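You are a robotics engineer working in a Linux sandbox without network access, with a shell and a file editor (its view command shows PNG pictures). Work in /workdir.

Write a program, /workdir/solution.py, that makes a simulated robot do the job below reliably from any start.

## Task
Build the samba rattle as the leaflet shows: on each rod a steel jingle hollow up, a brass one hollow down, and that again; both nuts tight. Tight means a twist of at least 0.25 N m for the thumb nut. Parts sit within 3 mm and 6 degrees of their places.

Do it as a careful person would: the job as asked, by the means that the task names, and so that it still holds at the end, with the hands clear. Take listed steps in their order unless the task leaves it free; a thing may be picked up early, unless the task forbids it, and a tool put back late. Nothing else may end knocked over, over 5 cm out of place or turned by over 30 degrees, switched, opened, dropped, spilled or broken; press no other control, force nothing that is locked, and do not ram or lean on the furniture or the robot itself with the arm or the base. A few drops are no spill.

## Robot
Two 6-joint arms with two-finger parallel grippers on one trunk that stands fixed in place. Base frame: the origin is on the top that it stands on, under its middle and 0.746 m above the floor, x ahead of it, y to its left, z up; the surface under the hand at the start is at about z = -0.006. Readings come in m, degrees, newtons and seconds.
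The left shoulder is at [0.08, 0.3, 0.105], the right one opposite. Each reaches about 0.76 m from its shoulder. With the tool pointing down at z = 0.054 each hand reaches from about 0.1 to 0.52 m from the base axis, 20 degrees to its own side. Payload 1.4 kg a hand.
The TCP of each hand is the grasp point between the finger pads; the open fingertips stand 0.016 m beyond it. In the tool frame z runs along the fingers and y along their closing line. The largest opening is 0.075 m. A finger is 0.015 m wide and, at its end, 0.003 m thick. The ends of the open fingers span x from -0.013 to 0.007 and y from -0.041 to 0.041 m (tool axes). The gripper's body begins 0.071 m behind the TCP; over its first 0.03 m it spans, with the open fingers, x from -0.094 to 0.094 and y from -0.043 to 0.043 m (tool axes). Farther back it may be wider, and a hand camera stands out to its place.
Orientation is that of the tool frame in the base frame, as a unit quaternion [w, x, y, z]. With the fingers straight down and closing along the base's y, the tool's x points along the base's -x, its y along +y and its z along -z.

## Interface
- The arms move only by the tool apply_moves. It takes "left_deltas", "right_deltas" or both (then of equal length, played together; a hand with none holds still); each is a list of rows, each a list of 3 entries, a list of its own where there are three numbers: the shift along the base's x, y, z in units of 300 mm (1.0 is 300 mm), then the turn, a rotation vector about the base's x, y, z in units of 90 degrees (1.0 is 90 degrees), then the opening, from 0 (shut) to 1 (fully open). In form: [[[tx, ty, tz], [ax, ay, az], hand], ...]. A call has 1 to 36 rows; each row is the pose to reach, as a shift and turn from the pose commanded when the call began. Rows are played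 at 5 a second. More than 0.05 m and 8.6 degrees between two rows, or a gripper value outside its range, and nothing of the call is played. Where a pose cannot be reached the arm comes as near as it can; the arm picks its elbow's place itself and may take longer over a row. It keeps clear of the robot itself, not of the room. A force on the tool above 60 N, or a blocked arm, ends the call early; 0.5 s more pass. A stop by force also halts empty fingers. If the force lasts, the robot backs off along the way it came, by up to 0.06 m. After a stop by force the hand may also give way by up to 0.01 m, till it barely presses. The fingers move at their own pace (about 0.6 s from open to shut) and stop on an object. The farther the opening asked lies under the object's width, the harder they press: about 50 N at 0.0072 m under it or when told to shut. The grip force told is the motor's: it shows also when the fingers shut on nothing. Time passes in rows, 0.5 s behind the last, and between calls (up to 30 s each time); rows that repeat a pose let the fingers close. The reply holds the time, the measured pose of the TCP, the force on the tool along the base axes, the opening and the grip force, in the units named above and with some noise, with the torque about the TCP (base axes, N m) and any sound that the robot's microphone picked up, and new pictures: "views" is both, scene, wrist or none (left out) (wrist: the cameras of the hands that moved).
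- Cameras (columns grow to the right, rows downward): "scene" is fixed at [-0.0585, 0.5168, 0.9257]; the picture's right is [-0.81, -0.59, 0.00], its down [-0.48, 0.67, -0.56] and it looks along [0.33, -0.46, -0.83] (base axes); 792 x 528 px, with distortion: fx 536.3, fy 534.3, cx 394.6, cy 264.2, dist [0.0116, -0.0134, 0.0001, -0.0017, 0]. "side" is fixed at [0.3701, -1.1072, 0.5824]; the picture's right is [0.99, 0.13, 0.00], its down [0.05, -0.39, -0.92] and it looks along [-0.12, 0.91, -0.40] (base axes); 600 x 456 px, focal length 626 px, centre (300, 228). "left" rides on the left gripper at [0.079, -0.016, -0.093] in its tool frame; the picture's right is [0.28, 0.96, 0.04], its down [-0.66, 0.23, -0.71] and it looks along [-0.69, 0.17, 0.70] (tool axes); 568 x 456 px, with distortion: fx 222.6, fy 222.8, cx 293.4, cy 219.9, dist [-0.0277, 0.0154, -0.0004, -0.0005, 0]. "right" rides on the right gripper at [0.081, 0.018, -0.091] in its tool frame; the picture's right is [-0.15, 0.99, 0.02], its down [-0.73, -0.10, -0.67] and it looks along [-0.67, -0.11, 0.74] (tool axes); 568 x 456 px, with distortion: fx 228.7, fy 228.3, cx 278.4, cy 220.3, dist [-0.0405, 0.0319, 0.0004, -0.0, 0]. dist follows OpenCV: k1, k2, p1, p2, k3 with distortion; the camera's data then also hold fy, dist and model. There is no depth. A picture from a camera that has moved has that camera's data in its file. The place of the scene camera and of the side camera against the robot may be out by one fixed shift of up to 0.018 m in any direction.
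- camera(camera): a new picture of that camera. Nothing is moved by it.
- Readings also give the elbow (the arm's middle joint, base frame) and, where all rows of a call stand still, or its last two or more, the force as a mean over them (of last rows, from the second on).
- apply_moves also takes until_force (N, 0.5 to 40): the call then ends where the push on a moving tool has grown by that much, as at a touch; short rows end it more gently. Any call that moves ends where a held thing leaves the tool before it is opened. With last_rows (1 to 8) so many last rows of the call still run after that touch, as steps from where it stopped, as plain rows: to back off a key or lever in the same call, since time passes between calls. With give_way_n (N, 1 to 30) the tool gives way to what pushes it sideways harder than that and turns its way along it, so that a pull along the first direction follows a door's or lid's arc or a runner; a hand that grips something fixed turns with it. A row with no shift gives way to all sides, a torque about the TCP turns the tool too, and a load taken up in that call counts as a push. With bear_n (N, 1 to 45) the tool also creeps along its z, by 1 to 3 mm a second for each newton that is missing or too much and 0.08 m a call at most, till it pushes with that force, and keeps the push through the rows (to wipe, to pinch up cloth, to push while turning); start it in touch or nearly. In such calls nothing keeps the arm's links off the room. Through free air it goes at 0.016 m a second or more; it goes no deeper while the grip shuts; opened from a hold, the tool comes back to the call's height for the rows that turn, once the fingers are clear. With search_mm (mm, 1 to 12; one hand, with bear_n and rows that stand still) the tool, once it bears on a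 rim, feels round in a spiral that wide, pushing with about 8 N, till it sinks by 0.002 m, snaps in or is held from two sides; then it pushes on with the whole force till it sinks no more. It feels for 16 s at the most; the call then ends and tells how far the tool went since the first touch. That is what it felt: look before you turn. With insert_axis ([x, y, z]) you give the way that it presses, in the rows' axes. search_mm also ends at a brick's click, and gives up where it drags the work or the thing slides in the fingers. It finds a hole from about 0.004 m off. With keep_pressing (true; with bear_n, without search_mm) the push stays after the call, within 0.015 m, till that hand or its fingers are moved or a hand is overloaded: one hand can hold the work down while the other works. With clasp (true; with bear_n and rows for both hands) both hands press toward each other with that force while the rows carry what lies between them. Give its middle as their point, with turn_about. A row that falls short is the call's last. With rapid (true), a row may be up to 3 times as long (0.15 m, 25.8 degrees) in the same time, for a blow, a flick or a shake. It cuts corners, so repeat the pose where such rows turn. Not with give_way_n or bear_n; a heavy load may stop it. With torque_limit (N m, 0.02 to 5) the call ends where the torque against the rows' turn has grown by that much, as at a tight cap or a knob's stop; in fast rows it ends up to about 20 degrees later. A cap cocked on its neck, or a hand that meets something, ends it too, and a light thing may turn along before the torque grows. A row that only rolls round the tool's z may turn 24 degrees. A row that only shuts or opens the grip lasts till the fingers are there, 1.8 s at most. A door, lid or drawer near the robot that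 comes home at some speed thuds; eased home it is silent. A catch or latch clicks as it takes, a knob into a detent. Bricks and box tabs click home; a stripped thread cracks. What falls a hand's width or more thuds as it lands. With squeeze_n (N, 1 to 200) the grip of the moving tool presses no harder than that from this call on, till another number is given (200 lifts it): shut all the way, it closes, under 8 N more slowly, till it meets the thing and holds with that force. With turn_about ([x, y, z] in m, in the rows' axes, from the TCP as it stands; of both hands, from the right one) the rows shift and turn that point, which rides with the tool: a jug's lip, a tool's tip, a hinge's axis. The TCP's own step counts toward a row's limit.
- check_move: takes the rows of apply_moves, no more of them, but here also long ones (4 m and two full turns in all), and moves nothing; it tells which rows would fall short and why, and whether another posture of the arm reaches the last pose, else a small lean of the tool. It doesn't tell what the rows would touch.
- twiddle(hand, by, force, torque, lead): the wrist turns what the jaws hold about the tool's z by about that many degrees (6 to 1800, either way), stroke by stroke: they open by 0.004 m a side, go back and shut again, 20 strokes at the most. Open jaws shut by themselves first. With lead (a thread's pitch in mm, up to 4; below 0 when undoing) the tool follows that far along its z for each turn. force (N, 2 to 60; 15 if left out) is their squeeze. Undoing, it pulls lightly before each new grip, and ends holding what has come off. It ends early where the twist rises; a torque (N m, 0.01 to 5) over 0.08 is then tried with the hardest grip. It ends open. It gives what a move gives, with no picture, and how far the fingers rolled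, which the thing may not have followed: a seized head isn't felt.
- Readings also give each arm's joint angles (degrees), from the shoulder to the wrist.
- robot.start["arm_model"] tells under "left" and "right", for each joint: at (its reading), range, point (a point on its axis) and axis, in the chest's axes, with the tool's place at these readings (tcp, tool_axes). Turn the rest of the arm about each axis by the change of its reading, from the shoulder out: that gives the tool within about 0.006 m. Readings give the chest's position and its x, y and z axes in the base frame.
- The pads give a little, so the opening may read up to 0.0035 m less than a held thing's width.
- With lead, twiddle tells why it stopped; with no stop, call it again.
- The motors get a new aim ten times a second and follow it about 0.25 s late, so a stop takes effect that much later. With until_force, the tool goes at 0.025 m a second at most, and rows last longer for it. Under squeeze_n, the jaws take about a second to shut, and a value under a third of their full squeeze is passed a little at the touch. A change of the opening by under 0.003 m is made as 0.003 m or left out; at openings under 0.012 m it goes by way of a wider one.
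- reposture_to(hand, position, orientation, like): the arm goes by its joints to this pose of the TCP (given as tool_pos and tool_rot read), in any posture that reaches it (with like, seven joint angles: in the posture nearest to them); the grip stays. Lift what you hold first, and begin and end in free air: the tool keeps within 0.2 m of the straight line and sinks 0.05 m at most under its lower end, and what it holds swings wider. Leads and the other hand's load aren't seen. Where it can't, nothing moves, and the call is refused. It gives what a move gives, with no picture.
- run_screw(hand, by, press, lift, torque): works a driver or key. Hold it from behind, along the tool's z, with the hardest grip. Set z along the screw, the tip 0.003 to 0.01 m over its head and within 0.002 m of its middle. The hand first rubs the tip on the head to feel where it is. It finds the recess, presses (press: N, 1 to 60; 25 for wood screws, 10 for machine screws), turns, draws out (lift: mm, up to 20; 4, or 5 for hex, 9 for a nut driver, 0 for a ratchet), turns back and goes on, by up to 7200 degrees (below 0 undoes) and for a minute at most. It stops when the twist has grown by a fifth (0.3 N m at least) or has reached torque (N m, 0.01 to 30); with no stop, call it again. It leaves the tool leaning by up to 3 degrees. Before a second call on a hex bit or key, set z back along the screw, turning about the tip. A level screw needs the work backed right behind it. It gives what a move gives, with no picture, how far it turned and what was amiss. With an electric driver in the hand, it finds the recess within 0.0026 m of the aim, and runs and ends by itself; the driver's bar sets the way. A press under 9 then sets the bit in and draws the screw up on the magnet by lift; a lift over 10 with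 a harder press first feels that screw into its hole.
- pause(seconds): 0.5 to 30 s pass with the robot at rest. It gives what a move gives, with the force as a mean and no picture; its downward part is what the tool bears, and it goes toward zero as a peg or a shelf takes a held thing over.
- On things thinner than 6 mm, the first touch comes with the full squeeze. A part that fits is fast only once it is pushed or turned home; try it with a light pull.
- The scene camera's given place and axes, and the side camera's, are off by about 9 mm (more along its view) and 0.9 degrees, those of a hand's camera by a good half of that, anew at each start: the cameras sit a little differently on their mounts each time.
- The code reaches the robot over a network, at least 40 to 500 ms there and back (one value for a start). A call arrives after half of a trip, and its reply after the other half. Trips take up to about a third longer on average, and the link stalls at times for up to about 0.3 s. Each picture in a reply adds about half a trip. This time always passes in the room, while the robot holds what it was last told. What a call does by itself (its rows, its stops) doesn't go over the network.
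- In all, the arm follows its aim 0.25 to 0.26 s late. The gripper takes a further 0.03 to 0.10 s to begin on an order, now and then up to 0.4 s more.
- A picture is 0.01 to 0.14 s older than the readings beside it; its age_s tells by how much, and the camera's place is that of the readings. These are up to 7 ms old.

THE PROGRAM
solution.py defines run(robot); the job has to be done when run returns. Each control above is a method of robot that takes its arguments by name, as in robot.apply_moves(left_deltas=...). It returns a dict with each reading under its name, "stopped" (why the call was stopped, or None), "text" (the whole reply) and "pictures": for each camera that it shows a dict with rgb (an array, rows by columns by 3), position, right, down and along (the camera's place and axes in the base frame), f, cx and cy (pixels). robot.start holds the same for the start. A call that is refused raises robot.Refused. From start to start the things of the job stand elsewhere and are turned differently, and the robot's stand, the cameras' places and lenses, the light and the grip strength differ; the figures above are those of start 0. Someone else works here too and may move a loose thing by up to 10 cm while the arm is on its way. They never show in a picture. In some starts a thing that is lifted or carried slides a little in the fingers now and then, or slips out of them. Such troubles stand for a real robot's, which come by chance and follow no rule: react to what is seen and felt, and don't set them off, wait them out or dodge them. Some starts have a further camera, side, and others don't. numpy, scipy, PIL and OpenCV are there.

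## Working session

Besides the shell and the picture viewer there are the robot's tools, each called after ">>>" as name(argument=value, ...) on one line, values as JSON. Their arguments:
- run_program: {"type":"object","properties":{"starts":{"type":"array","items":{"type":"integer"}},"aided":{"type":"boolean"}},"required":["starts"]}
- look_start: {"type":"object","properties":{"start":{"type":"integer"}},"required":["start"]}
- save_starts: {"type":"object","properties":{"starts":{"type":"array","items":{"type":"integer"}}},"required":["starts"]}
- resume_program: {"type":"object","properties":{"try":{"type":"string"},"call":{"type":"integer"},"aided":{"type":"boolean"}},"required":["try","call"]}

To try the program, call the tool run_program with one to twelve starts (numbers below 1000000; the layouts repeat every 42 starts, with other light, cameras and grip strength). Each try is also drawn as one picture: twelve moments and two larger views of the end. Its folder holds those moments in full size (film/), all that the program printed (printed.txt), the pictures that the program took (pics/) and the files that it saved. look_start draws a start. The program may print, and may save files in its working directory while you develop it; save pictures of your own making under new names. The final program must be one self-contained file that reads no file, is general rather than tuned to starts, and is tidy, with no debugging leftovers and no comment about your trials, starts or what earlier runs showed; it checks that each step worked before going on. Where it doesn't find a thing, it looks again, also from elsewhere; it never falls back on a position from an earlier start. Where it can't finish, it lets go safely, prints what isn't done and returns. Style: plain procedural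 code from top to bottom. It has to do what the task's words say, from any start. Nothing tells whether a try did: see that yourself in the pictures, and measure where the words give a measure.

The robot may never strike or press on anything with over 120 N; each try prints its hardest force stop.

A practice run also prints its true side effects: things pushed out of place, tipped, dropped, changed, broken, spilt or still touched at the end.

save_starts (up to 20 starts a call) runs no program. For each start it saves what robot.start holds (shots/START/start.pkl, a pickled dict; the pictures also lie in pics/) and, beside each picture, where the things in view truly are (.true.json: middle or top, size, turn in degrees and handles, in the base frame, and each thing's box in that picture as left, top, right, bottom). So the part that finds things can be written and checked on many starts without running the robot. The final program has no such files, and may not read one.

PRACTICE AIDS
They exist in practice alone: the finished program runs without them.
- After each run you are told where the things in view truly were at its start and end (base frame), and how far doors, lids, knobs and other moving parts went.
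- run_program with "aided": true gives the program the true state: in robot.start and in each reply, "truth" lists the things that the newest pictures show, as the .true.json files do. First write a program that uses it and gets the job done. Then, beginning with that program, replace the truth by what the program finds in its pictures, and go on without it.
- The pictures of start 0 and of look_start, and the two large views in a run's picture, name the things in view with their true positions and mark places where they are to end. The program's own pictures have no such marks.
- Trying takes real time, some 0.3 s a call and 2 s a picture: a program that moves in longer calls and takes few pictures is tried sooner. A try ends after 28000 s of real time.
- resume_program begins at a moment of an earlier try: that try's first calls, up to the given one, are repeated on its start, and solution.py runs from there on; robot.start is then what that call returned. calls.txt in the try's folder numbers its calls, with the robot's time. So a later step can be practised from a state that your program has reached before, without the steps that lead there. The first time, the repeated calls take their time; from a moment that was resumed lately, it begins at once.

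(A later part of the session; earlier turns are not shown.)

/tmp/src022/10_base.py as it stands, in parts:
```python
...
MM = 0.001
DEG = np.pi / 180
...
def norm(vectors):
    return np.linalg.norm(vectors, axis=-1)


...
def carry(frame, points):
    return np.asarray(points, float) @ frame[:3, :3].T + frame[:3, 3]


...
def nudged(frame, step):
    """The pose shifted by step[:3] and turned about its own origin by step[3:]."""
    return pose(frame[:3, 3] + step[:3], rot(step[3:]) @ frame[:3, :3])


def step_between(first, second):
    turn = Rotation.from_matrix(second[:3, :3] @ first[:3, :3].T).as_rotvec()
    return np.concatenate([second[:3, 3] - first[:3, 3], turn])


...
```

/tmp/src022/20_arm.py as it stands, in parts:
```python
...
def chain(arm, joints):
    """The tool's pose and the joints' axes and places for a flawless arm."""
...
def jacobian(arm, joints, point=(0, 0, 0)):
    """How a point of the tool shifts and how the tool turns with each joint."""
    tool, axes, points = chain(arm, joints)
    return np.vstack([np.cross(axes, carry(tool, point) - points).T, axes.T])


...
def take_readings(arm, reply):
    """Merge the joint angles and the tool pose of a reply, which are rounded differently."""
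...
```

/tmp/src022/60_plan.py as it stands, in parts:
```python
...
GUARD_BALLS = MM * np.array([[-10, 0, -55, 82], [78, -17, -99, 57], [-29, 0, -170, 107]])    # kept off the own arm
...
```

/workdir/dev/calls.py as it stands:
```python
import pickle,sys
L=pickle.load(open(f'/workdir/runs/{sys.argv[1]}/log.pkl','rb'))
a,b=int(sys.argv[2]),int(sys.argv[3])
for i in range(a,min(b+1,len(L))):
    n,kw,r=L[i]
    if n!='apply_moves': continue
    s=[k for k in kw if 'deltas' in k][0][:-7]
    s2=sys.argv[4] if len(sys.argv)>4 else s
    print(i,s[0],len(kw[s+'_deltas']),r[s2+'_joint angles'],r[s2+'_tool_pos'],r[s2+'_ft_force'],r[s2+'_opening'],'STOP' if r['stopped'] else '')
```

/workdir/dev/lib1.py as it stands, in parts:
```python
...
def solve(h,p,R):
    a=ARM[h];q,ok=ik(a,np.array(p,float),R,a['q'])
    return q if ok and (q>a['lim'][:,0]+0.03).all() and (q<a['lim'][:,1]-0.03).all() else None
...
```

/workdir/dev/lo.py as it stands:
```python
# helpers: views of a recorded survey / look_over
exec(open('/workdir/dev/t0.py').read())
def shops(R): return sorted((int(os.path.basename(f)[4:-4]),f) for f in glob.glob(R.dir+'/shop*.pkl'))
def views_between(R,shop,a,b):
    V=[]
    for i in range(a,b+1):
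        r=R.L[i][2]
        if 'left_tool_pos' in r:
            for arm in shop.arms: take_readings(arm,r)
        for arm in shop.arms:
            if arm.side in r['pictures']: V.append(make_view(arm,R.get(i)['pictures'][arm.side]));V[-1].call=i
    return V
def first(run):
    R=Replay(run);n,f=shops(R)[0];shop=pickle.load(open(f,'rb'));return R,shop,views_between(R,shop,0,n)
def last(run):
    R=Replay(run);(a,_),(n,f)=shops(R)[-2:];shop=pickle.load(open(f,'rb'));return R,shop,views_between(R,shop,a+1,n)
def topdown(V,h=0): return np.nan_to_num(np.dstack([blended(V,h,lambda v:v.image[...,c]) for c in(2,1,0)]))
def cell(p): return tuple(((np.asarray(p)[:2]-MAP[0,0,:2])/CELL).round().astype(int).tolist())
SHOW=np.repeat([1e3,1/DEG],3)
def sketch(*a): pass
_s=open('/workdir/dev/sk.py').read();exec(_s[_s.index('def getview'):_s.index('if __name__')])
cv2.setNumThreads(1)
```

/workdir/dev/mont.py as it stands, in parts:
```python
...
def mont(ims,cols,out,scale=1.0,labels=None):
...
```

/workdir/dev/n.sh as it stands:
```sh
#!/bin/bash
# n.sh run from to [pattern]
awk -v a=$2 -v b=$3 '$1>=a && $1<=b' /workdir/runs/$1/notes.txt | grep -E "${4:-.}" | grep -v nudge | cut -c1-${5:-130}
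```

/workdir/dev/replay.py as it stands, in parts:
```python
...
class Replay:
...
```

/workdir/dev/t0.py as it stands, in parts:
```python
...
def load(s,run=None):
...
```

>>> run_program(starts=[19,22,23,24,26,29,30])

```text
start 19: the program ran to its end; ended at 1706 s after 949 calls; force stops 0; side effects: none; picture: runs/023_start19/film.png
truly, at the start (base frame, m): rattle frame middle [0.354, 0.224, 0.038], turned -93.0 degrees; steel jingle middle [0.262, 0.567, 0.016], turned -104.0 degrees; steel jingle middle [0.34, 0.573, 0.016], turned 90.0 degrees; steel jingle middle [0.418, 0.577, 0.016], turned -97.0 degrees; steel jingle middle [0.267, 0.488, 0.016], turned 91.0 degrees; steel jingle middle [0.345, 0.493, 0.016], turned -84.0 degrees; steel jingle middle [0.422, 0.497, 0.016], turned -65.0 degrees; brass jingle middle [0.184, -0.073, 0.014], turned 77.0 degrees; brass jingle middle [0.261, -0.09, 0.014], turned 65.0 degrees; brass jingle middle [0.337, -0.107, 0.014], turned 71.0 degrees; brass jingle middle [0.167, -0.152, 0.014], turned 68.0 degrees; brass jingle middle [0.243, -0.169, 0.014], turned -103.0 degrees; brass jingle middle [0.32, -0.186, 0.014], turned 71.0 degrees; top rail middle [0.23, 0.196, 0.012], turned 86.0 degrees; spacer sleeve middle [0.305, 0.192, 0.016], turned 9.0 degrees; spacer sleeve middle [0.24, 0.027, 0.016], turned 61.0 degrees
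truly, at the end (base frame, m): rattle frame middle [0.366, 0.23, 0.038], turned -90.0 degrees; steel jingle middle [0.262, 0.567, 0.016], turned -104.0 degrees; steel jingle middle [0.34, 0.573, 0.016], turned 90.0 degrees; steel jingle middle [0.418, 0.577, 0.016], turned -97.0 degrees; steel jingle middle [0.267, 0.488, 0.016], turned 91.0 degrees; steel jingle middle [0.345, 0.493, 0.016], turned -84.0 degrees; steel jingle middle [0.422, 0.497, 0.016], turned -65.0 degrees; brass jingle middle [0.184, -0.073, 0.014], turned 77.0 degrees; brass jingle middle [0.261, -0.09, 0.014], turned 65.0 degrees; brass jingle middle [0.337, -0.107, 0.014], turned 71.0 degrees; brass jingle middle [0.167, -0.152, 0.014], turned 68.0 degrees; brass jingle middle [0.243, -0.169, 0.014], turned -103.0 degrees; brass jingle middle [0.32, -0.186, 0.014], turned 71.0 degrees; top rail middle [0.366, 0.23, 0.061], turned -91.0 degrees; spacer sleeve middle [0.367, 0.336, 0.033], turned 36.0 degrees; spacer sleeve middle [0.366, 0.124, 0.033], turned 90.0 degrees
rail: it slipped out of the fingers
rail: it has to be found again
rail: it is not on the frame
nut: the hand did not get over it
nut: it is not on the frame
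nut: the hand did not get over it
nut: it is not on the frame
nut: the hand cannot turn there
The rattle is built and both nuts are tight.
cpu 130

start 22: the program ran to its end; ended at 1219 s after 639 calls; force stops 0; side effects: none; picture: runs/023_start22/film.png
truly, at the start (base frame, m): rattle frame middle [0.299, -0.045, 0.04], turned -93.0 degrees; steel jingle middle [0.173, 0.305, 0.018], turned -76.0 degrees; steel jingle middle [0.25, 0.304, 0.018], turned 97.0 degrees; steel jingle middle [0.328, 0.305, 0.018], turned -93.0 degrees; steel jingle middle [0.172, 0.225, 0.018], turned -71.0 degrees; steel jingle middle [0.25, 0.224, 0.018], turned -83.0 degrees; steel jingle middle [0.328, 0.226, 0.018], turned 100.0 degrees; brass jingle middle [0.265, -0.288, 0.016], turned -102.0 degrees; brass jingle middle [0.343, -0.29, 0.016], turned -94.0 degrees; brass jingle middle [0.421, -0.293, 0.016], turned 106.0 degrees; brass jingle middle [0.262, -0.368, 0.016], turned 90.0 degrees; brass jingle middle [0.341, -0.37, 0.016], turned -111.0 degrees; brass jingle middle [0.418, -0.372, 0.016], turned -69.0 degrees; top rail middle [0.212, -0.016, 0.014], turned 80.0 degrees; spacer sleeve middle [0.372, 0.157, 0.018], turned 5.0 degrees; spacer sleeve middle [0.369, 0.103, 0.004], turned -135.0 degrees
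truly, at the end (base frame, m): rattle frame middle [0.294, -0.067, 0.04], turned -96.0 degrees; steel jingle middle [0.173, 0.305, 0.018], turned -76.0 degrees; steel jingle middle [0.25, 0.304, 0.018], turned 97.0 degrees; steel jingle middle [0.328, 0.305, 0.018], turned -93.0 degrees; steel jingle middle [0.172, 0.225, 0.018], turned -71.0 degrees; steel jingle middle [0.25, 0.224, 0.018], turned -83.0 degrees; steel jingle middle [0.328, 0.226, 0.018], turned 100.0 degrees; brass jingle middle [0.265, -0.289, 0.016], turned -102.0 degrees; brass jingle middle [0.343, -0.291, 0.016], turned -94.0 degrees; brass jingle middle [0.421, -0.293, 0.016], turned 107.0 degrees; brass jingle middle [0.263, -0.369, 0.016], turned 90.0 degrees; brass jingle middle [0.341, -0.371, 0.016], turned -111.0 degrees; brass jingle middle [0.419, -0.372, 0.016], turned -68.0 degrees; top rail middle [0.294, -0.066, 0.063], turned 83.0 degrees; spacer sleeve middle [0.282, -0.172, 0.036], turned -27.0 degrees; spacer sleeve middle [0.306, 0.038, 0.036], turned 89.0 degrees
sleeve: the frame has moved
The rattle is built and both nuts are tight.
cpu 62

start 23: the program ran to its end; ended at 1120 s after 644 calls; force stops 0; side effects: none; picture: runs/023_start23/film.png
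truly, at the start (base frame, m): rattle frame middle [0.373, 0.142, 0.038], turned -103.0 degrees; steel jingle middle [0.228, 0.538, 0.016], turned -106.0 degrees; steel jingle middle [0.305, 0.527, 0.016], turned 75.0 degrees; steel jingle middle [0.383, 0.519, 0.016], turned 76.0 degrees; steel jingle middle [0.217, 0.458, 0.016], turned -99.0 degrees; steel jingle middle [0.296, 0.449, 0.016], turned -85.0 degrees; steel jingle middle [0.373, 0.439, 0.016], turned -110.0 degrees; brass jingle middle [0.236, -0.072, 0.014], turned 28.0 degrees; brass jingle middle [0.293, -0.126, 0.014], turned -128.0 degrees; brass jingle middle [0.348, -0.18, 0.014], turned 26.0 degrees; brass jingle middle [0.181, -0.13, 0.014], turned -140.0 degrees; brass jingle middle [0.238, -0.183, 0.014], turned -139.0 degrees; brass jingle middle [0.294, -0.238, 0.014], turned -113.0 degrees; top rail middle [0.283, 0.086, 0.013], turned 80.0 degrees; spacer sleeve middle [0.434, -0.043, 0.016], turned 34.0 degrees; spacer sleeve middle [0.231, 0.271, 0.016], turned 27.0 degrees
truly, at the end (base frame, m): rattle frame middle [0.352, 0.152, 0.038], turned -109.0 degrees; steel jingle middle [0.228, 0.538, 0.016], turned -106.0 degrees; steel jingle middle [0.305, 0.527, 0.016], turned 75.0 degrees; steel jingle middle [0.383, 0.519, 0.016], turned 76.0 degrees; steel jingle middle [0.217, 0.458, 0.016], turned -99.0 degrees; steel jingle middle [0.296, 0.449, 0.016], turned -85.0 degrees; steel jingle middle [0.373, 0.439, 0.016], turned -110.0 degrees; brass jingle middle [0.236, -0.072, 0.014], turned 28.0 degrees; brass jingle middle [0.293, -0.126, 0.014], turned -128.0 degrees; brass jingle middle [0.348, -0.18, 0.014], turned 26.0 degrees; brass jingle middle [0.181, -0.13,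 0.014], turned -140.0 degrees; brass jingle middle [0.238, -0.183, 0.014], turned -139.0 degrees; brass jingle middle [0.294, -0.238, 0.014], turned -113.0 degrees; top rail middle [0.352, 0.153, 0.062], turned 71.0 degrees; spacer sleeve middle [0.318, 0.052, 0.034], turned 65.0 degrees; spacer sleeve middle [0.387, 0.252, 0.034], turned 5.0 degrees
nut: the fingers met something
nut: it is not on the frame
The rattle is built and both nuts are tight.
cpu 101

start 24: the program ran to its end; ended at 1034 s after 527 calls; force stops 0; side effects: none; picture: runs/023_start24/film.png
truly, at the start (base frame, m): rattle frame middle [0.319, 0.087, 0.042], turned -92.0 degrees; steel jingle middle [0.278, 0.484, 0.02], turned -102.0 degrees; steel jingle middle [0.351, 0.457, 0.02], turned -120.0 degrees; steel jingle middle [0.424, 0.431, 0.02], turned 78.0 degrees; steel jingle middle [0.251, 0.408, 0.02], turned -128.0 degrees; steel jingle middle [0.323, 0.382, 0.02], turned 78.0 degrees; steel jingle middle [0.397, 0.356, 0.02], turned 51.0 degrees; brass jingle middle [0.209, -0.196, 0.018], turned -104.0 degrees; brass jingle middle [0.285, -0.202, 0.018], turned -80.0 degrees; brass jingle middle [0.363, -0.208, 0.018], turned 68.0 degrees; brass jingle middle [0.202, -0.276, 0.018], turned -79.0 degrees; brass jingle middle [0.279, -0.282, 0.018], turned -124.0 degrees; brass jingle middle [0.356, -0.288, 0.018], turned 112.0 degrees; top rail middle [0.246, 0.047, 0.016], turned 93.0 degrees; spacer sleeve middle [0.62, 0.256, 0.02], turned -3.0 degrees; spacer sleeve middle [0.02, -0.077, 0.02], turned 46.0 degrees
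truly, at the end (base frame, m): rattle frame middle [0.307, 0.086, 0.042], turned -96.0 degrees; steel jingle middle [0.278, 0.484, 0.02], turned -102.0 degrees; steel jingle middle [0.351, 0.457, 0.02], turned -120.0 degrees; steel jingle middle [0.424, 0.431, 0.02], turned 78.0 degrees; steel jingle middle [0.251, 0.408, 0.02], turned -128.0 degrees; steel jingle middle [0.323, 0.382, 0.02], turned 78.0 degrees; steel jingle middle [0.397, 0.356, 0.02], turned 51.0 degrees; brass jingle middle [0.209, -0.196, 0.018], turned -104.0 degrees; brass jingle middle [0.285, -0.202, 0.018], turned -80.0 degrees; brass jingle middle [0.363, -0.208, 0.018], turned 68.0 degrees; brass jingle middle [0.202, -0.276, 0.018], turned -79.0 degrees; brass jingle middle [0.279, -0.282, 0.018], turned -124.0 degrees; brass jingle middle [0.356, -0.288, 0.018], turned 112.0 degrees; top rail middle [0.307, 0.086, 0.065], turned 84.0 degrees; spacer sleeve middle [0.296, -0.019, 0.038], turned -55.0 degrees; spacer sleeve middle [0.317, 0.191, 0.038], turned 39.0 degrees
The rattle is built and both nuts are tight.
cpu 60

start 26: the program ran to its end; ended at 1064 s after 663 calls; force stops 0; side effects: none; picture: runs/023_start26/film.png
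truly, at the start (base frame, m): rattle frame middle [0.256, 0.319, 0.038], turned -74.0 degrees; steel jingle middle [0.073, 0.733, 0.016], turned 46.0 degrees; steel jingle middle [0.14, 0.693, 0.016], turned -93.0 degrees; steel jingle middle [0.207, 0.654, 0.016], turned 53.0 degrees; steel jingle middle [0.032, 0.664, 0.016], turned 44.0 degrees; steel jingle middle [0.1, 0.625, 0.016], turned -106.0 degrees; steel jingle middle [0.167, 0.585, 0.016], turned -120.0 degrees; brass jingle middle [0.19, -0.028, 0.015], turned -78.0 degrees; brass jingle middle [0.255, 0.016, 0.015], turned 130.0 degrees; brass jingle middle [0.32, 0.06, 0.015], turned 110.0 degrees; brass jingle middle [0.236, -0.094, 0.015], turned 144.0 degrees; brass jingle middle [0.3, -0.05, 0.015], turned -59.0 degrees; brass jingle middle [0.365, -0.007, 0.015], turned 114.0 degrees; top rail middle [0.16, 0.326, 0.013], turned 100.0 degrees; spacer sleeve middle [0.343, 0.277, 0.024], turned 160.0 degrees; spacer sleeve middle [0.295, 0.402, 0.024], turned -69.0 degrees
truly, at the end (base frame, m): rattle frame middle [0.258, 0.319, 0.038], turned -74.0 degrees; steel jingle middle [0.073, 0.733, 0.016], turned 46.0 degrees; steel jingle middle [0.14, 0.693, 0.016], turned -93.0 degrees; steel jingle middle [0.207, 0.654, 0.016], turned 53.0 degrees; steel jingle middle [0.032, 0.664, 0.016], turned 44.0 degrees; steel jingle middle [0.1, 0.625, 0.016], turned -106.0 degrees; steel jingle middle [0.167, 0.585, 0.016], turned -120.0 degrees; brass jingle middle [0.19, -0.028, 0.015], turned -78.0 degrees; brass jingle middle [0.255, 0.016, 0.015], turned 130.0 degrees; brass jingle middle [0.32, 0.06, 0.015], turned 110.0 degrees; brass jingle middle [0.236, -0.094, 0.015], turned 144.0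 degrees; brass jingle middle [0.3, -0.05, 0.015], turned -59.0 degrees; brass jingle middle [0.365, -0.007, 0.015], turned 114.0 degrees; top rail middle [0.16, 0.326, 0.013], turned 100.0 degrees; spacer sleeve middle [0.288, 0.218, 0.034], turned 148.0 degrees; spacer sleeve middle [0.228, 0.421, 0.034], turned -58.0 degrees
rail: the hand did not get over it
rail: the frame is not where it was
rail: it is not where it was
rail: the frame is not where it was
rail: it is not where it was
rail: the frame is not where it was
rail: the hand did not get over it
rail: the frame is not where it was
rail: the hand did not get over it
rail: the frame is not where it was
rail: it is not where it was
rail: the frame is not where it was
rail: the hand did not get over it
rail: the frame is not where it was
rail: it is not where it was
rail: the frame is not where it was
Not finished: a rail could not be fitted.
Parts not fitted: {'steel': 6, 'brass': 6, 'rail': 1, 'nut': 2}. Nuts not tight: 2.
cpu 154

start 29: the program ran to its end; ended at 2155 s after 1140 calls; force stops 0; side effects: none; picture: runs/023_start29/film.png
truly, at the start (base frame, m): rattle frame middle [0.201, 0.404, 0.036], turned 170.0 degrees; steel jingle middle [0.194, 0.58, 0.014], turned 108.0 degrees; steel jingle middle [0.269, 0.6, 0.014], turned -79.0 degrees; steel jingle middle [0.344, 0.618, 0.014], turned 100.0 degrees; steel jingle middle [0.214, 0.502, 0.014], turned 95.0 degrees; steel jingle middle [0.29, 0.522, 0.014], turned 93.0 degrees; steel jingle middle [0.365, 0.541, 0.014], turned 108.0 degrees; brass jingle middle [0.29, -0.053, 0.012], turned -115.0 degrees; brass jingle middle [0.364, -0.077, 0.012], turned 50.0 degrees; brass jingle middle [0.437, -0.101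, 0.012], turned 61.0 degrees; brass jingle middle [0.265, -0.127, 0.012], turned 64.0 degrees; brass jingle middle [0.338, -0.152, 0.012], turned 51.0 degrees; brass jingle middle [0.413, -0.177, 0.012], turned 86.0 degrees; top rail middle [0.28, 0.171, 0.01], turned 83.0 degrees; spacer sleeve middle [0.526, 0.499, 0.014], turned 48.0 degrees; spacer sleeve middle [0.294, 0.009, 0.014], turned 47.0 degrees
truly, at the end (base frame, m): rattle frame middle [0.126, 0.044, 0.036], turned 64.0 degrees; steel jingle middle [0.194, 0.58, 0.014], turned 108.0 degrees; steel jingle middle [0.269, 0.6, 0.014], turned -79.0 degrees; steel jingle middle [0.344, 0.618, 0.014], turned 100.0 degrees; steel jingle middle [0.214, 0.502, 0.014], turned 95.0 degrees; steel jingle middle [0.29, 0.522, 0.014], turned 93.0 degrees; steel jingle middle [0.365, 0.541, 0.014], turned 108.0 degrees; brass jingle middle [0.29, -0.053, 0.012], turned -115.0 degrees; brass jingle middle [0.364, -0.077, 0.012], turned 50.0 degrees; brass jingle middle [0.437, -0.101, 0.012], turned 61.0 degrees; brass jingle middle [0.265, -0.127, 0.012], turned 64.0 degrees; brass jingle middle [0.338, -0.152, 0.012], turned 51.0 degrees; brass jingle middle [0.413, -0.177, 0.012], turned 86.0 degrees; top rail middle [0.126, 0.044, 0.059], turned 64.0 degrees; spacer sleeve middle [0.172, 0.139, 0.032], turned -3.0 degrees; spacer sleeve middle [0.079, -0.051, 0.032], turned 16.0 degrees
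sleeve: the frame is not where it was
sleeve: the hand does not get over the pin
nut: it is not where it was
nut: it is not on the frame
nut: the frame is not where it was
The rattle is built and both nuts are tight.
cpu 110

start 30: the program ran to its end; ended at 1109 s after 559 calls; force stops 0; side effects: none; picture: runs/023_start30/film.png
truly, at the start (base frame, m): rattle frame middle [0.355, 0.149, 0.037], turned -126.0 degrees; steel jingle middle [0.534, 0.546, 0.015], turned -177.0 degrees; steel jingle middle [0.575, 0.479, 0.015], turned -135.0 degrees; steel jingle middle [0.613, 0.412, 0.015], turned 22.0 degrees; steel jingle middle [0.465, 0.505, 0.015], turned 22.0 degrees; steel jingle middle [0.505, 0.438, 0.015], turned 16.0 degrees; steel jingle middle [0.543, 0.371, 0.015], turned -142.0 degrees; brass jingle middle [0.14, -0.068, 0.013], turned 71.0 degrees; brass jingle middle [0.213, -0.093, 0.013], turned -93.0 degrees; brass jingle middle [0.288, -0.117, 0.013], turned -96.0 degrees; brass jingle middle [0.115, -0.143, 0.013], turned -126.0 degrees; brass jingle middle [0.188, -0.168, 0.013], turned -108.0 degrees; brass jingle middle [0.262, -0.192, 0.013], turned -98.0 degrees; top rail middle [0.281, 0.18, 0.011], turned 55.0 degrees; spacer sleeve middle [0.539, 0.244, 0.015], turned 143.0 degrees; spacer sleeve middle [0.468, 0.189, 0.015], turned 37.0 degrees
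truly, at the end (base frame, m): rattle frame middle [0.356, 0.156, 0.037], turned -124.0 degrees; steel jingle middle [0.534, 0.546, 0.015], turned -177.0 degrees; steel jingle middle [0.575, 0.479, 0.015], turned -135.0 degrees; steel jingle middle [0.613, 0.412, 0.015], turned 22.0 degrees; steel jingle middle [0.465, 0.505, 0.015], turned 22.0 degrees; steel jingle middle [0.505, 0.438, 0.015], turned 16.0 degrees; steel jingle middle [0.543, 0.371, 0.015], turned -142.0 degrees; brass jingle middle [0.14, -0.068, 0.013], turned 71.0 degrees; brass jingle middle [0.213, -0.093, 0.013], turned -93.0 degrees; brass jingle middle [0.288, -0.117, 0.013], turned -96.0 degrees; brass jingle middle [0.115, -0.143, 0.013], turned -126.0 degrees; brass jingle middle [0.188, -0.168, 0.013], turned -108.0 degrees; brass jingle middle [0.262, -0.192, 0.013], turned -98.0 degrees; top rail middle [0.356, 0.157, 0.06], turned 56.0 degrees; spacer sleeve middle [0.297, 0.068, 0.033], turned 137.0 degrees; spacer sleeve middle [0.415, 0.245, 0.033], turned 60.0 degrees
The rattle is built and both nuts are tight.
cpu 51
```

```bash
cd /workdir; for s in 19 22 23 26 29; do echo == $s; grep -E "PLAN|TROUBLE|!!|LAY|TRAVEL|STROKE" runs/023_start$s/notes.txt | grep -v -E "torque|twist" | cut -c1-150 | head -22; done
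```

```text
== 19
55 PLAN sleeve -106 left (0, 0, 0.0)
89 PLAN sleeve 106 left (6, 6, 0.02)
116 PLAN rail 0 left (0, 0, 0.3)
127 !! apply_moves stopped in row 5 (left hand): the held thing left the tool; the commanded pose is now the measured one []
130 TROUBLE it slipped out of the fingers
130 TROUBLE it has to be found again
189 TROUBLE it is not on the frame
189 PLAN rail 0 left (0, 0, 1.05)
219 PLAN nut 106 left (-18, -18, 1.7)
285 PLAN nut -106 left (-36, -36, 1.69)
285 TRAVEL [1.92 2.62 2.15 2.12]
287 !! apply_moves None ["row 5 (row 5: the arm would meet the robot's body; short by 0.011 m and 6.0 degrees)"]
289 !! apply_moves None ["row 1 (row 1: the arm would meet the robot's body; short by 0.004 m and 1.0 degrees)"]
290 !! apply_moves None ["row 11 (row 11: the arm would meet the robot's body; short by 0.007 m and 0.0 degrees)"]
291 !! apply_moves None ["row 2 (row 2: the arm would meet the robot's body; short by 0.007 m and 2.0 degrees)"]
292 !! apply_moves None ["row 2 (row 2: the arm would meet the robot's body; short by 0.006 m and 3.0 degrees)"]
293 !! apply_moves None ["row 2 (row 2: the arm would meet the robot's body; short by 0.007 m and 3.0 degrees)"]
294 !! apply_moves None ["row 2 (row 2: the arm would meet the robot's body; short by 0.007 m and 3.0 degrees)"]
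295 !! apply_moves None ["row 2 (row 2: the arm would meet the robot's body; short by 0.009 m and 3.0 degrees)"]
296 !! apply_moves None ["row 1 (row 1: the arm would meet the robot's body; short by 0.003 m and 1.0 degrees)"]
297 !! apply_moves None ["row 2 (row 2: the arm would meet the robot's body; short by 0.008 m and 3.0 degrees)"]
297 TROUBLE the hand did not get over it
== 22
55 PLAN sleeve -106 left (24, 24, 0.33)
81 PLAN sleeve 106 left (-60, 30, 0.52)
180 TROUBLE the frame has moved
227 PLAN rail 0 right (0, 0, 0.03)
264 PLAN nut 106 right (6, 6, 0.04)
294 PLAN nut -106 right (-12, -12, 1.24)
330 STROKE 106.0 left 0 180
478 STROKE -106.0 right 0 180
596 !! apply_moves stopped in row 4 (right hand): the held thing left the tool; the commanded pose is now the measured one []
== 23
55 PLAN sleeve 106 left (0, 0, 0.02)
82 PLAN sleeve -106 right (12, 12, 0.17)
138 PLAN rail 0 left (0, 0, 0.24)
171 PLAN nut -106 left (36, 36, 2.65)
203 PLAN nut 106 left (0, 0, 3.46)
207 !! apply_moves None ["row 2 (row 2: the arm would meet the robot's body; short by 0.006 m and 0.0 degrees)"]
208 !! apply_moves None ["row 5 (row 5: the arm would meet the robot's body; short by 0.006 m and 0.0 degrees)"]
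210 !! apply_moves None ["row 2 (row 2: the arm would meet the robot's body; short by 0.006 m and 1.0 degrees)"]
210 TROUBLE the fingers met something
269 TROUBLE it is not on the frame
269 PLAN nut 106 left (-42, -42, 1.86)
269 TRAVEL [2.35 2.45 2.45 2.55]
287 TRAVEL [1.87 1.86 3.07 2.29]
315 STROKE -106.0 right 12 150
521 STROKE 106.0 left 0 180
== 26
55 PLAN sleeve -106 left (0, 0, 0.0)
82 PLAN sleeve 106 left (0, 0, 0.0)
127 PLAN rail 0 left (-42, -42, 4.42)
129 !! apply_moves None ["row 5 (row 5: the arm would meet the robot's body; short by 0.003 m and 1.0 degrees)"]
131 !! apply_moves None ["row 2 (row 2: the arm would meet the robot's body; short by 0.008 m and 1.0 degrees)"]
132 !! apply_moves None ["row 6 (row 6: the arm would meet the robot's body; short by 0.011 m and 0.0 degrees)"]
133 !! apply_moves None ["row 2 (row 2: the arm would meet the robot's body; short by 0.011 m and 1.0 degrees)"]
134 !! apply_moves None ["row 2 (row 2: the arm would meet the robot's body; short by 0.013 m and 1.0 degrees)"]
135 !! apply_moves None ["row 2 (row 2: the arm would meet the robot's body; short by 0.011 m and 0.0 degrees)"]
136 !! apply_moves None ["row 2 (row 2: the arm would meet the robot's body; short by 0.012 m and 1.0 degrees)"]
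137 !! apply_moves None ["row 2 (row 2: the arm would meet the robot's body; short by 0.013 m and 1.0 degrees)"]
138 !! apply_moves None ["row 2 (row 2: the arm would meet the robot's body; short by 0.012 m and 1.0 degrees)"]
139 !! apply_moves None ["row 2 (row 2: the arm would meet the robot's body; short by 0.012 m and 1.0 degrees)"]
139 TROUBLE the hand did not get over it
170 TRAVEL [3.82 5.95 3.53 4.52]
198 TROUBLE the frame is not where it was
198 PLAN rail 0 left (-42, -42, 5.02)
201 TROUBLE it is not where it was
232 TRAVEL [3.77 5.82 3.49 4.43]
260 TROUBLE the frame is not where it was
260 PLAN rail 0 left (-42, -42, 5.03)
263 TROUBLE it is not where it was
== 29
55 LAY frame left (6, 6, 5.51) [140.  30.   0.]
55 TRAVEL [3.08 3.18 3.18 3.28]
65 TRAVEL [3.09 2.99 3.32 3.28]
74 TRAVEL [2.55 2.99 3.14 2.75]
75 TRAVEL [2.3  2.94 2.43 2.87]
131 PLAN sleeve 106 left (6, 6, 0.02)
131 TRAVEL [2.54 3.55 2.48 2.69]
184 PLAN sleeve -106 left (18, 18, 0.36)
184 TRAVEL [ 5.76 40.52  2.57 15.  ]
203 TRAVEL [4.42 3.19 6.7  3.14]
206 TROUBLE the frame is not where it was
207 TRAVEL [2.55 2.65 2.7  2.75]
236 TRAVEL [2.4  3.12 2.47 2.82]
305 TROUBLE the hand does not get over the pin
308 TRAVEL [2.55 2.65 3.06 2.75]
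337 TRAVEL [2.3  3.01 2.84 2.86]
421 PLAN rail 0 right (18, 18, 0.35)
421 TRAVEL [2.55 2.65 3.27 2.75]
459 PLAN nut 106 left (6, 6, 0.09)
460 TRAVEL [2.26 3.02 3.09 2.81]
463 TROUBLE it is not where it was
522 TROUBLE it is not on the frame
```

```bash
cd /workdir && cat > /tmp/pr3.py <<'E'
exec(open('/workdir/dev/lo.py').read())
np.set_printoptions(precision=0,suppress=True,linewidth=200)
def rooms(arm,j):
    tool, _, (base, shoulder, elbow, *_) = chain(arm, j)
    c=carry(tool, GUARD_BALLS[:, :3] * [1, arm.mirror, 1])
    return np.concatenate([(norm(c - np.linspace(end, shoulder, 20)[:, None]) - GUARD_BALLS[:, 3]).min(0) - e for end, e in ((base * [1, 1, 0], 9 * MM), (elbow, 0))])/MM
for s,cs in ((19,(287,289,290,292,295)),(23,(207,208,210)),(26,(129,131,133,137))):
    R=Replay(f'023_start{s}');arm=pickle.load(open(R.dir+'/shop55.pkl','rb')).arms[0];print(s,arm.errors[:6]/DEG)
    for c in cs:
        take_readings(arm,R.L[c][2]);print(c,arm.joints/DEG,rooms(arm,arm.joints),chain(arm,arm.joints)[0][:3,3]/MM,round(arm.opening/MM))
E
python3 /tmp/pr3.py; grep -E "PLAN|TROUBLE|gripped" runs/023_start19/notes.txt | tail -12
```

```text
19 [-0.  1.  1.  2.  1.  4.]
287 [-50.  -9. 127.  86.  77.   7.] [22. 74. 98. 27. 18. 74.] [149. 339. 107.] 55
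289 [-50.  -9. 127.  86.  77.   7.] [21. 74. 97. 26. 18. 74.] [149. 338. 107.] 38
290 [-53.  -3. 140.  70.  78.   5.] [ 2. 13. 53. 11. -4. 50.] [135. 336.  40.] 38
292 [-53.  -3. 140.  70.  78.   5.] [ 1. 12. 52. 10. -4. 49.] [135. 335.  39.] 38
295 [-53.  -3. 140.  70.  78.   5.] [ 1. 12. 52. 10. -4. 49.] [135. 335.  39.] 38
23 [-0. -0.  2.  4. -1. -2.]
207 [ 47. -36. 142.  68.  90.  64.] [18. 87. 52. 27. 96. 53.] [116. 182.  69.] 38
208 [ 47. -35. 146.  64.  90.  64.] [15. 78. 35. 24. 87. 40.] [115. 184.  48.] 38
210 [ 46. -33. 146.  62.  90.  64.] [18. 79. 35. 27. 88. 40.] [116. 183.  43.] 38
26 [-0.  1. -0.  2. -1.  4.]
129 [ 45.  -8. 134.  86. 116. -31.] [21. 88. 73. 26. 35. 57.] [175. 317. 110.] 62
131 [ 45.  -8. 134.  86. 116. -31.] [20. 88. 72. 26. 35. 56.] [174. 318. 109.] 45
133 [ 46.  -5. 139.  81. 115. -29.] [ 7. 66. 55. 16. 25. 46.] [166. 318.  86.] 45
137 [ 46.  -5. 139.  81. 115. -29.] [ 7. 66. 55. 16. 25. 46.] [166. 318.  86.] 45
198 gripped 31.3 59.1 [0.91 0.   7.26]
219 PLAN nut 106 left (-18, -18, 1.7)
234 gripped 24.8 59.7 [-1.96  0.   11.86]
285 PLAN nut -106 left (-36, -36, 1.69)
297 TROUBLE the hand did not get over it
356 TROUBLE it is not on the frame
356 PLAN nut -106 left (-36, -36, 2.7)
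368 TROUBLE the hand did not get over it
427 TROUBLE it is not on the frame
427 PLAN nut -106 left (-42, -42, 2.55)
442 gripped 24.1 60.2 [-7.15  0.   12.8 ]
769 TROUBLE the hand cannot turn there
```

```bash
cd /workdir && cat >> /tmp/pr3.py <<'E'
import re
print('---')
for s,cs in ((19,(287,289,296)),(23,(207,208,210)),(26,(129,131))):
    R=Replay(f'023_start{s}');arm=pickle.load(open(R.dir+'/shop55.pkl','rb')).arms[0]
    for c in cs:
        if 'out of reach' not in R.L[c-1][2]['text'] and 'out of reach' not in R.L[c-2][2]['text']: continue
        p=c-1 if 'left_tool_pos' in R.L[c-1][2] else c-2
        take_readings(arm,R.L[p][2]);T=chain(arm,arm.joints)[0];out=[]
        for row in R.L[c][1]['left_deltas'][:7]:
            G=nudged(T,np.r_[np.array(row[0])*0.3,np.array(row[1])*np.pi/2]);j=arm.joints
            for _ in range(8): j=j+np.linalg.solve(jacobian(arm,j),step_between(chain(arm,j)[0],G))
            out.append(rooms(arm,j).min())
        print(s,c,re.findall(r'row \d+ \(.*?\)',R.L[c][2]['text']),np.array(out))
D=sum([pickle.load(open(f'runs/022_start{s}/probe.pkl','rb')) for s in(0,1)],[])
print(sorted(float(x) for d in D for x in re.findall(r'short by ([\d.]+)',d[5]))[:12])
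print(R.L[129][2]['text'][:900])
E
python3 /tmp/pr3.py | sed -n '/---/,$p'
```

```text
---
19 289 ["row 1 (row 1: the arm would meet the robot's body; short by 0.004 m and 1.0 degrees)"] [18. 17. 14. 12. 10. 10.  9.]
19 296 ["row 1 (row 1: the arm would meet the robot's body; short by 0.003 m and 1.0 degrees)"] [-5. -4. -4.]
23 208 ["row 5 (row 5: the arm would meet the robot's body; short by 0.006 m and 0.0 degrees)"] [16. 15. 14. 14. 14. 14.]
23 210 ["row 2 (row 2: the arm would meet the robot's body; short by 0.006 m and 1.0 degrees)"] [16. 17. 17. 17. 12. 12.]
26 131 ["row 2 (row 2: the arm would meet the robot's body; short by 0.008 m and 1.0 degrees)"] [19. 16. 13. 10.  8.  6.  5.]
[0.003, 0.003, 0.003, 0.003, 0.003, 0.003, 0.004, 0.004, 0.004, 0.004, 0.004, 0.004]
time: 216.6
left_tool_pos: [0.1748, 0.3172, 0.1096]
left_tool_rot: [-0.248, 0.623, 0.7, 0.247]
left_ft_force: [1.3, -1.8, 0.0]
left_torque: [0.02, -0.07, -0.01]
left_opening: 0.0619
left_grip_force: 0.1
left_joint angles: [44.7, -7.6, 0.0, 134.3, 86.3, 115.9, -30.8]
left_elbow: [0.0489, 0.3108, 0.3671]
left hand out of reach, approached as far as the arm can: row 5 (row 5: the arm would meet the robot's body; short by 0.003 m and 1.0 degrees)
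right_tool_pos: [0.2225, -0.3599, 0.1805]
right_tool_rot: [0.055, 0.173, 0.983, -0.012]
right_ft_force: [-0.8, 0.7, -0.6]
right_torque: [-0.04, 0.04, 0.02]
right_opening: 0.0751
right_grip_force: 0.0
right_joint angles: [-19.9, -16.3, 0.0, 104.9, 84.8, 90.3, 0.0]
right_elbow: [0.0089, -0.2821, 0.3578]
left joints allow a turn about the tool's z of: [20.0, -20.0]
chest position: [0.0, 0.0002, 0.1049]
chest axes: [[1.0, 0.0, 0.0], [0.0, 1.0, 0.0], [0.
```

```bash
cd /workdir && dev/n.sh 023_start22 81 227 "part|gripped|sunk|TROUBLE|down|on pin" 100 | head -30; dev/n.sh 023_start22 96 112 "held|frame" | head -8;  dev/n.sh 023_start22 205 227 "held|frame" | head -6
```

```text
81 on pin [ 0.03  0.12 -0.   -0.41 -0.05  0.02] 0.79
84 part [-1.8   1.2  -0.65  1.15 -0.43 -0.6 ] 0.94
91 part [-0.88  0.87 -0.25 -0.28  0.36  0.49] 0.58
94 gripped 15.8 41.1 [0.51 0.   9.47]
107 sunk [ 1.08 -0.83  0.03] [-3.6, 0.5, 1.3]
120 sunk [-0.99 -0.11 -2.15] [-3.1, -0.5, 3.1]
129 sunk [2.26 0.09 1.35] [-3.1, 0.3, 2.1]
148 sunk [-0.05 -1.61 -1.6 ] [-3.4, 0.0, 3.2]
157 sunk [1.26 0.43 1.22] [-0.6, -0.7, 1.3]
179 sunk [0.92 1.46 0.41] [-1.6, -0.9, 1.3]
180 TROUBLE the frame has moved
222 sunk [-0.2   0.12 10.01] [-0.3, 0.2, 0.4]
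223 down [-0.55  0.2  32.5 ] [-0.1, 1.1, 5.6]
227 on pin [-0.88 -0.18  4.93 -0.08 -0.08 -0.01] 0.77
99 held [-0.23  0.31  6.47  0.24  9.8   0.4 ] 9.8 0.59
99 frame [-1.29  0.15 -0.48 -0.13  0.08 -0.1 ] 0.52
101 held [-0.61  0.3   6.75  0.24  9.44  0.42] 0.4 0.62
101 frame [ 0.   -0.38 -0.55 -0.07 -0.01  0.04] 0.64
105 held [-0.64  0.28  6.66  0.23  9.25  0.39] 1.5 0.62
105 frame [-0.12  0.61 -0.5   0.08 -0.07  0.01] 0.65
107 held [-0.64  0.26  6.33  0.21  8.78  0.36] 4.5 0.64
107 frame [-0.24 -1.84 -0.11  0.24  0.05 -0.04] 0.72
212 frame [ 2.44 -0.71  0.54  0.12  0.1   0.35] 0.64
215 held [-0.29  0.01  0.81 -0.01  0.47 -0.02] 0.8 0.9
215 frame [-0.52 -1.39  1.61 -0.06 -0.07 -0.34] 0.76
217 held [-0.09  0.02  0.68 -0.03  0.44 -0.03] 0.4 0.87
217 frame [-0.45 -0.01  1.54 -0.09  0.11  0.14] 0.87
220 held [-0.02 -0.02  0.52  0.    0.4   0.01] 1.3 0.9
```

```bash
cd /workdir && python3 dev/sk.py 023_start22 4 2 200,130,400,330 91 99 105 107 212 215 220 222; dev/n.sh 023_start22 180 212 "held|TRAV|!!"
```

```text
(no output)
```

View /tmp/a.png

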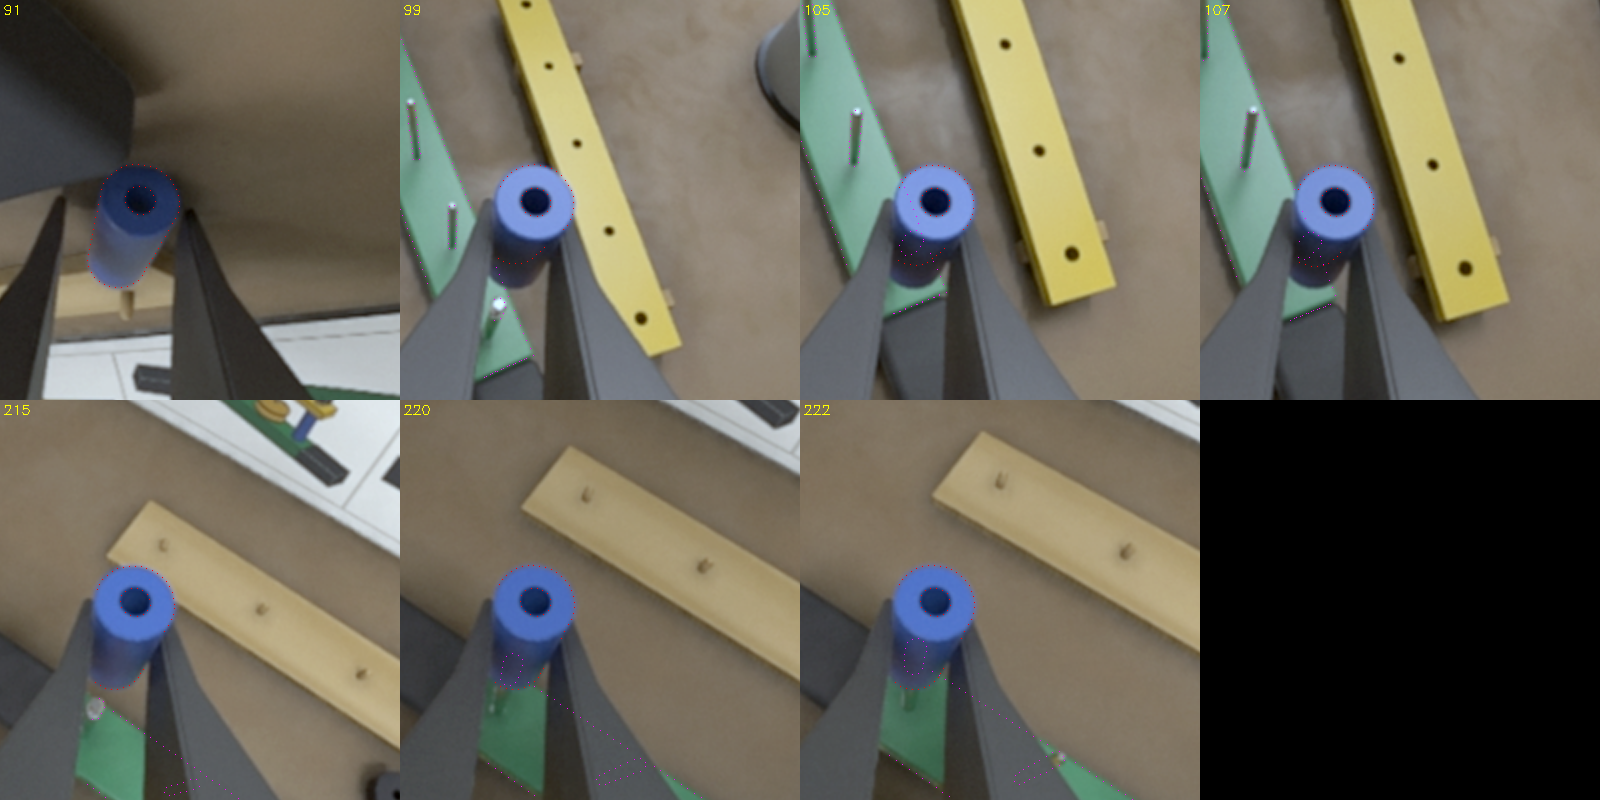

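```bash
cd /workdir && python3 dev/jobs.py 023 | awk '$8>1 || /[a-z] [a-z]+ [a-z]/' | cut -c1-170; dev/n.sh 023_start29 184 420 "sunk|TROUBLE|frame|miss" 90 | awk 'NR<=22 || ($1>280 && $1<306)'
```

```text
19 219 nut 106 l -18 n 4 [-0.1 -0.1] held [ 0.3 -0.0  3.0  0.9] [ 0.6  2.8 -1.9] fs 0.81 on 3.0 0.91
22 81 sleeve 106 l -60 n 7 [-0.2  0.1] held [-0.6  0.3  6.5  9.2] [-0.0  0.5  0.4] fs 0.52 on 4.9 0.77 the frame has moved
24 154 nut -106 r 0 n 2 [-0.3  0.0] held [-0.5  0.1 -0.1 -0.4] [-0.5 -0.1 -0.4] fs 0.8 on 1.6 0.79
29 184 sleeve -106 l 18 n 4 [ 5.4  0.1] held [-1.4  0.1  1.9 -2.7] [-0.7  0.5 -3.0] fs 0.55 on -1.0 0.8 the frame is not where it was the hand does not get over the pin
29 522 nut -106 l -12 n 1 [ 0.7  0.3] held [-1.0  0.2  0.2  5.7] [-1.1  0.4  0.6] fs 0.69 on -2.2 0.87 the frame is not where it was
184 frame [-2.18  1.88  0.24 -0.17 -0.02  0.9 ] 0.44
206 TROUBLE the frame is not where it was
236 frame [-8.9   4.65 -1.49  0.05  0.02  6.62] 0.67
238 frame [-0.31 -1.46 -2.41 -0.06 -0.22 -0.24] 0.67
240 frame [ 0.81 -0.27 -1.47 -0.21 -0.38 -0.14] 0.67
240 miss [ 0.08 -0.89 -6.16] -0.0
242 frame [ 0.27  0.46 -0.83 -0.11 -0.12  0.15] 0.69
242 miss [0.76 0.3  0.76] -0.0
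245 frame [ 0.24 -0.17 -0.96 -0.18 -0.14  0.02] 0.69
245 miss [0.23 0.01 0.6 ] -0.0
247 frame [ 0.46 -2.12 -0.83 -0.09  0.01 -0.62] 0.65
247 sunk [1.35 1.16 3.05] [-1.1, 1.4, 9.2]
250 frame [-1.13  1.13 -0.99 -0.28 -0.35 -0.04] 0.68
250 miss [-0.38  3.47 -9.85] -0.0
259 frame [-0.17 -0.47 -0.96 -0.23 -0.35 -0.05] 0.72
259 miss [-1.43  1.36 -2.11] -0.0
268 frame [-1.04 -1.68 -2.91 -0.22 -0.25 -0.13] 0.79
268 miss [-1.72  0.47 -4.05] -0.0
277 frame [-0.67 -1.17 -3.56 -0.36 -0.12  0.29] 0.77
277 miss [-1.58  0.46 -3.49] -0.0
286 frame [ 0.22 -1.34 -2.95 -0.17  0.18 -0.3 ] 0.8
286 sunk [-0.18 -0.69  3.19] [1.2, 0.2, 8.5]
289 frame [ 1.48  0.83 -0.8  -0.35 -0.32 -0.22] 0.63
289 miss [ 1.35  2.44 -7.31] -0.0
292 frame [ 0.37  0.74 -1.56 -0.51 -0.56 -0.18] 0.66
292 miss [-0.21 -1.77 -2.98] -0.0
296 frame [-1.24 -2.6  -2.17 -0.1  -0.26 -0.09] 0.56
296 miss [-0.2  -3.03  0.32] -0.0
303 frame [-0.8  -3.28 -2.31 -0.13 -0.36 -0.22] 0.55
303 miss [-0.74 -3.79  0.82] -0.0
305 TROUBLE the hand does not get over the pin
```

```bash
cd /workdir && python3 dev/calls.py 023_start29 201 206 | cut -c1-200;  python3 dev/calls.py 023_start29 250 256 | cut -c1-200; python3 - <<'E'
exec(open('/workdir/dev/lo.py').read())
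R=Replay('023_start29');ims=[];names=[]
for c in (184,206,238,247,268,303,341,360):
    while not R.L[c][2]['pictures']: c+=1
    p=list(R.get(c)['pictures'].values())[0];ims.append(p['rgb'][...,::-1].copy());names.append(str(c))
mont(ims,4,'/tmp/a.png',0.8,names)
E
```

```text
201 l 4 [-20.6, 54.2, 0.0, 49.0, 63.0, 93.6, -3.9] [0.5243, 0.4892, 0.0186] [-2.9, -0.9, -0.6] 0.016 
202 l 5 [-20.3, 54.0, 0.0, 43.2, 68.5, 93.6, -3.9] [0.5252, 0.4865, 0.0454] [-4.2, -1.0, -1.0] 0.016 
203 l 5 [-20.4, 49.0, 0.0, 31.7, 77.8, 93.9, -3.9] [0.5221, 0.487, 0.1379] [2.7, 0.0, 0.7] 0.016 
204 l 13 [-8.7, -16.3, 0.0, 104.4, 84.0, 90.4, -6.7] [0.2357, 0.3331, 0.1825] [2.5, 1.6, 1.7] 0.016 
205 l 13 [50.1, -17.4, 0.0, 115.7, 67.3, 85.5, -23.9] [0.2001, 0.1396, 0.1371] [1.0, -0.6, 0.1] 0.016 
251 l 3 [50.5, -18.8, 0.0, 123.0, 67.5, 77.5, -56.1] [0.1856, 0.147, 0.1073] [0.5, -1.9, 1.2] 0.016 
252 l 3 [50.7, -19.0, 0.0, 123.2, 67.5, 77.6, -56.0] [0.185, 0.1471, 0.1074] [-1.0, 1.7, 4.8] 0.016 
253 l 2 [50.6, -18.5, 0.0, 122.9, 67.8, 77.5, -56.0] [0.1852, 0.1471, 0.1074] [-0.7, 1.6, 5.7] 0.016 
254 l 2 [50.5, -18.1, 0.0, 122.6, 68.0, 77.5, -56.0] [0.1857, 0.147, 0.1075] [-1.0, 2.0, 6.1] 0.016 
255 l 2 [50.6, -17.6, 0.0, 122.2, 68.4, 77.5, -56.0] [0.1857, 0.1466, 0.1076] [-1.9, 0.7, 6.8] 0.016 
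256 l 2 [50.7, -17.1, 0.0, 121.8, 68.7, 77.5, -56.0] [0.1855, 0.1462, 0.1079] [-1.0, 0.4, 6.4] 0.016 
```

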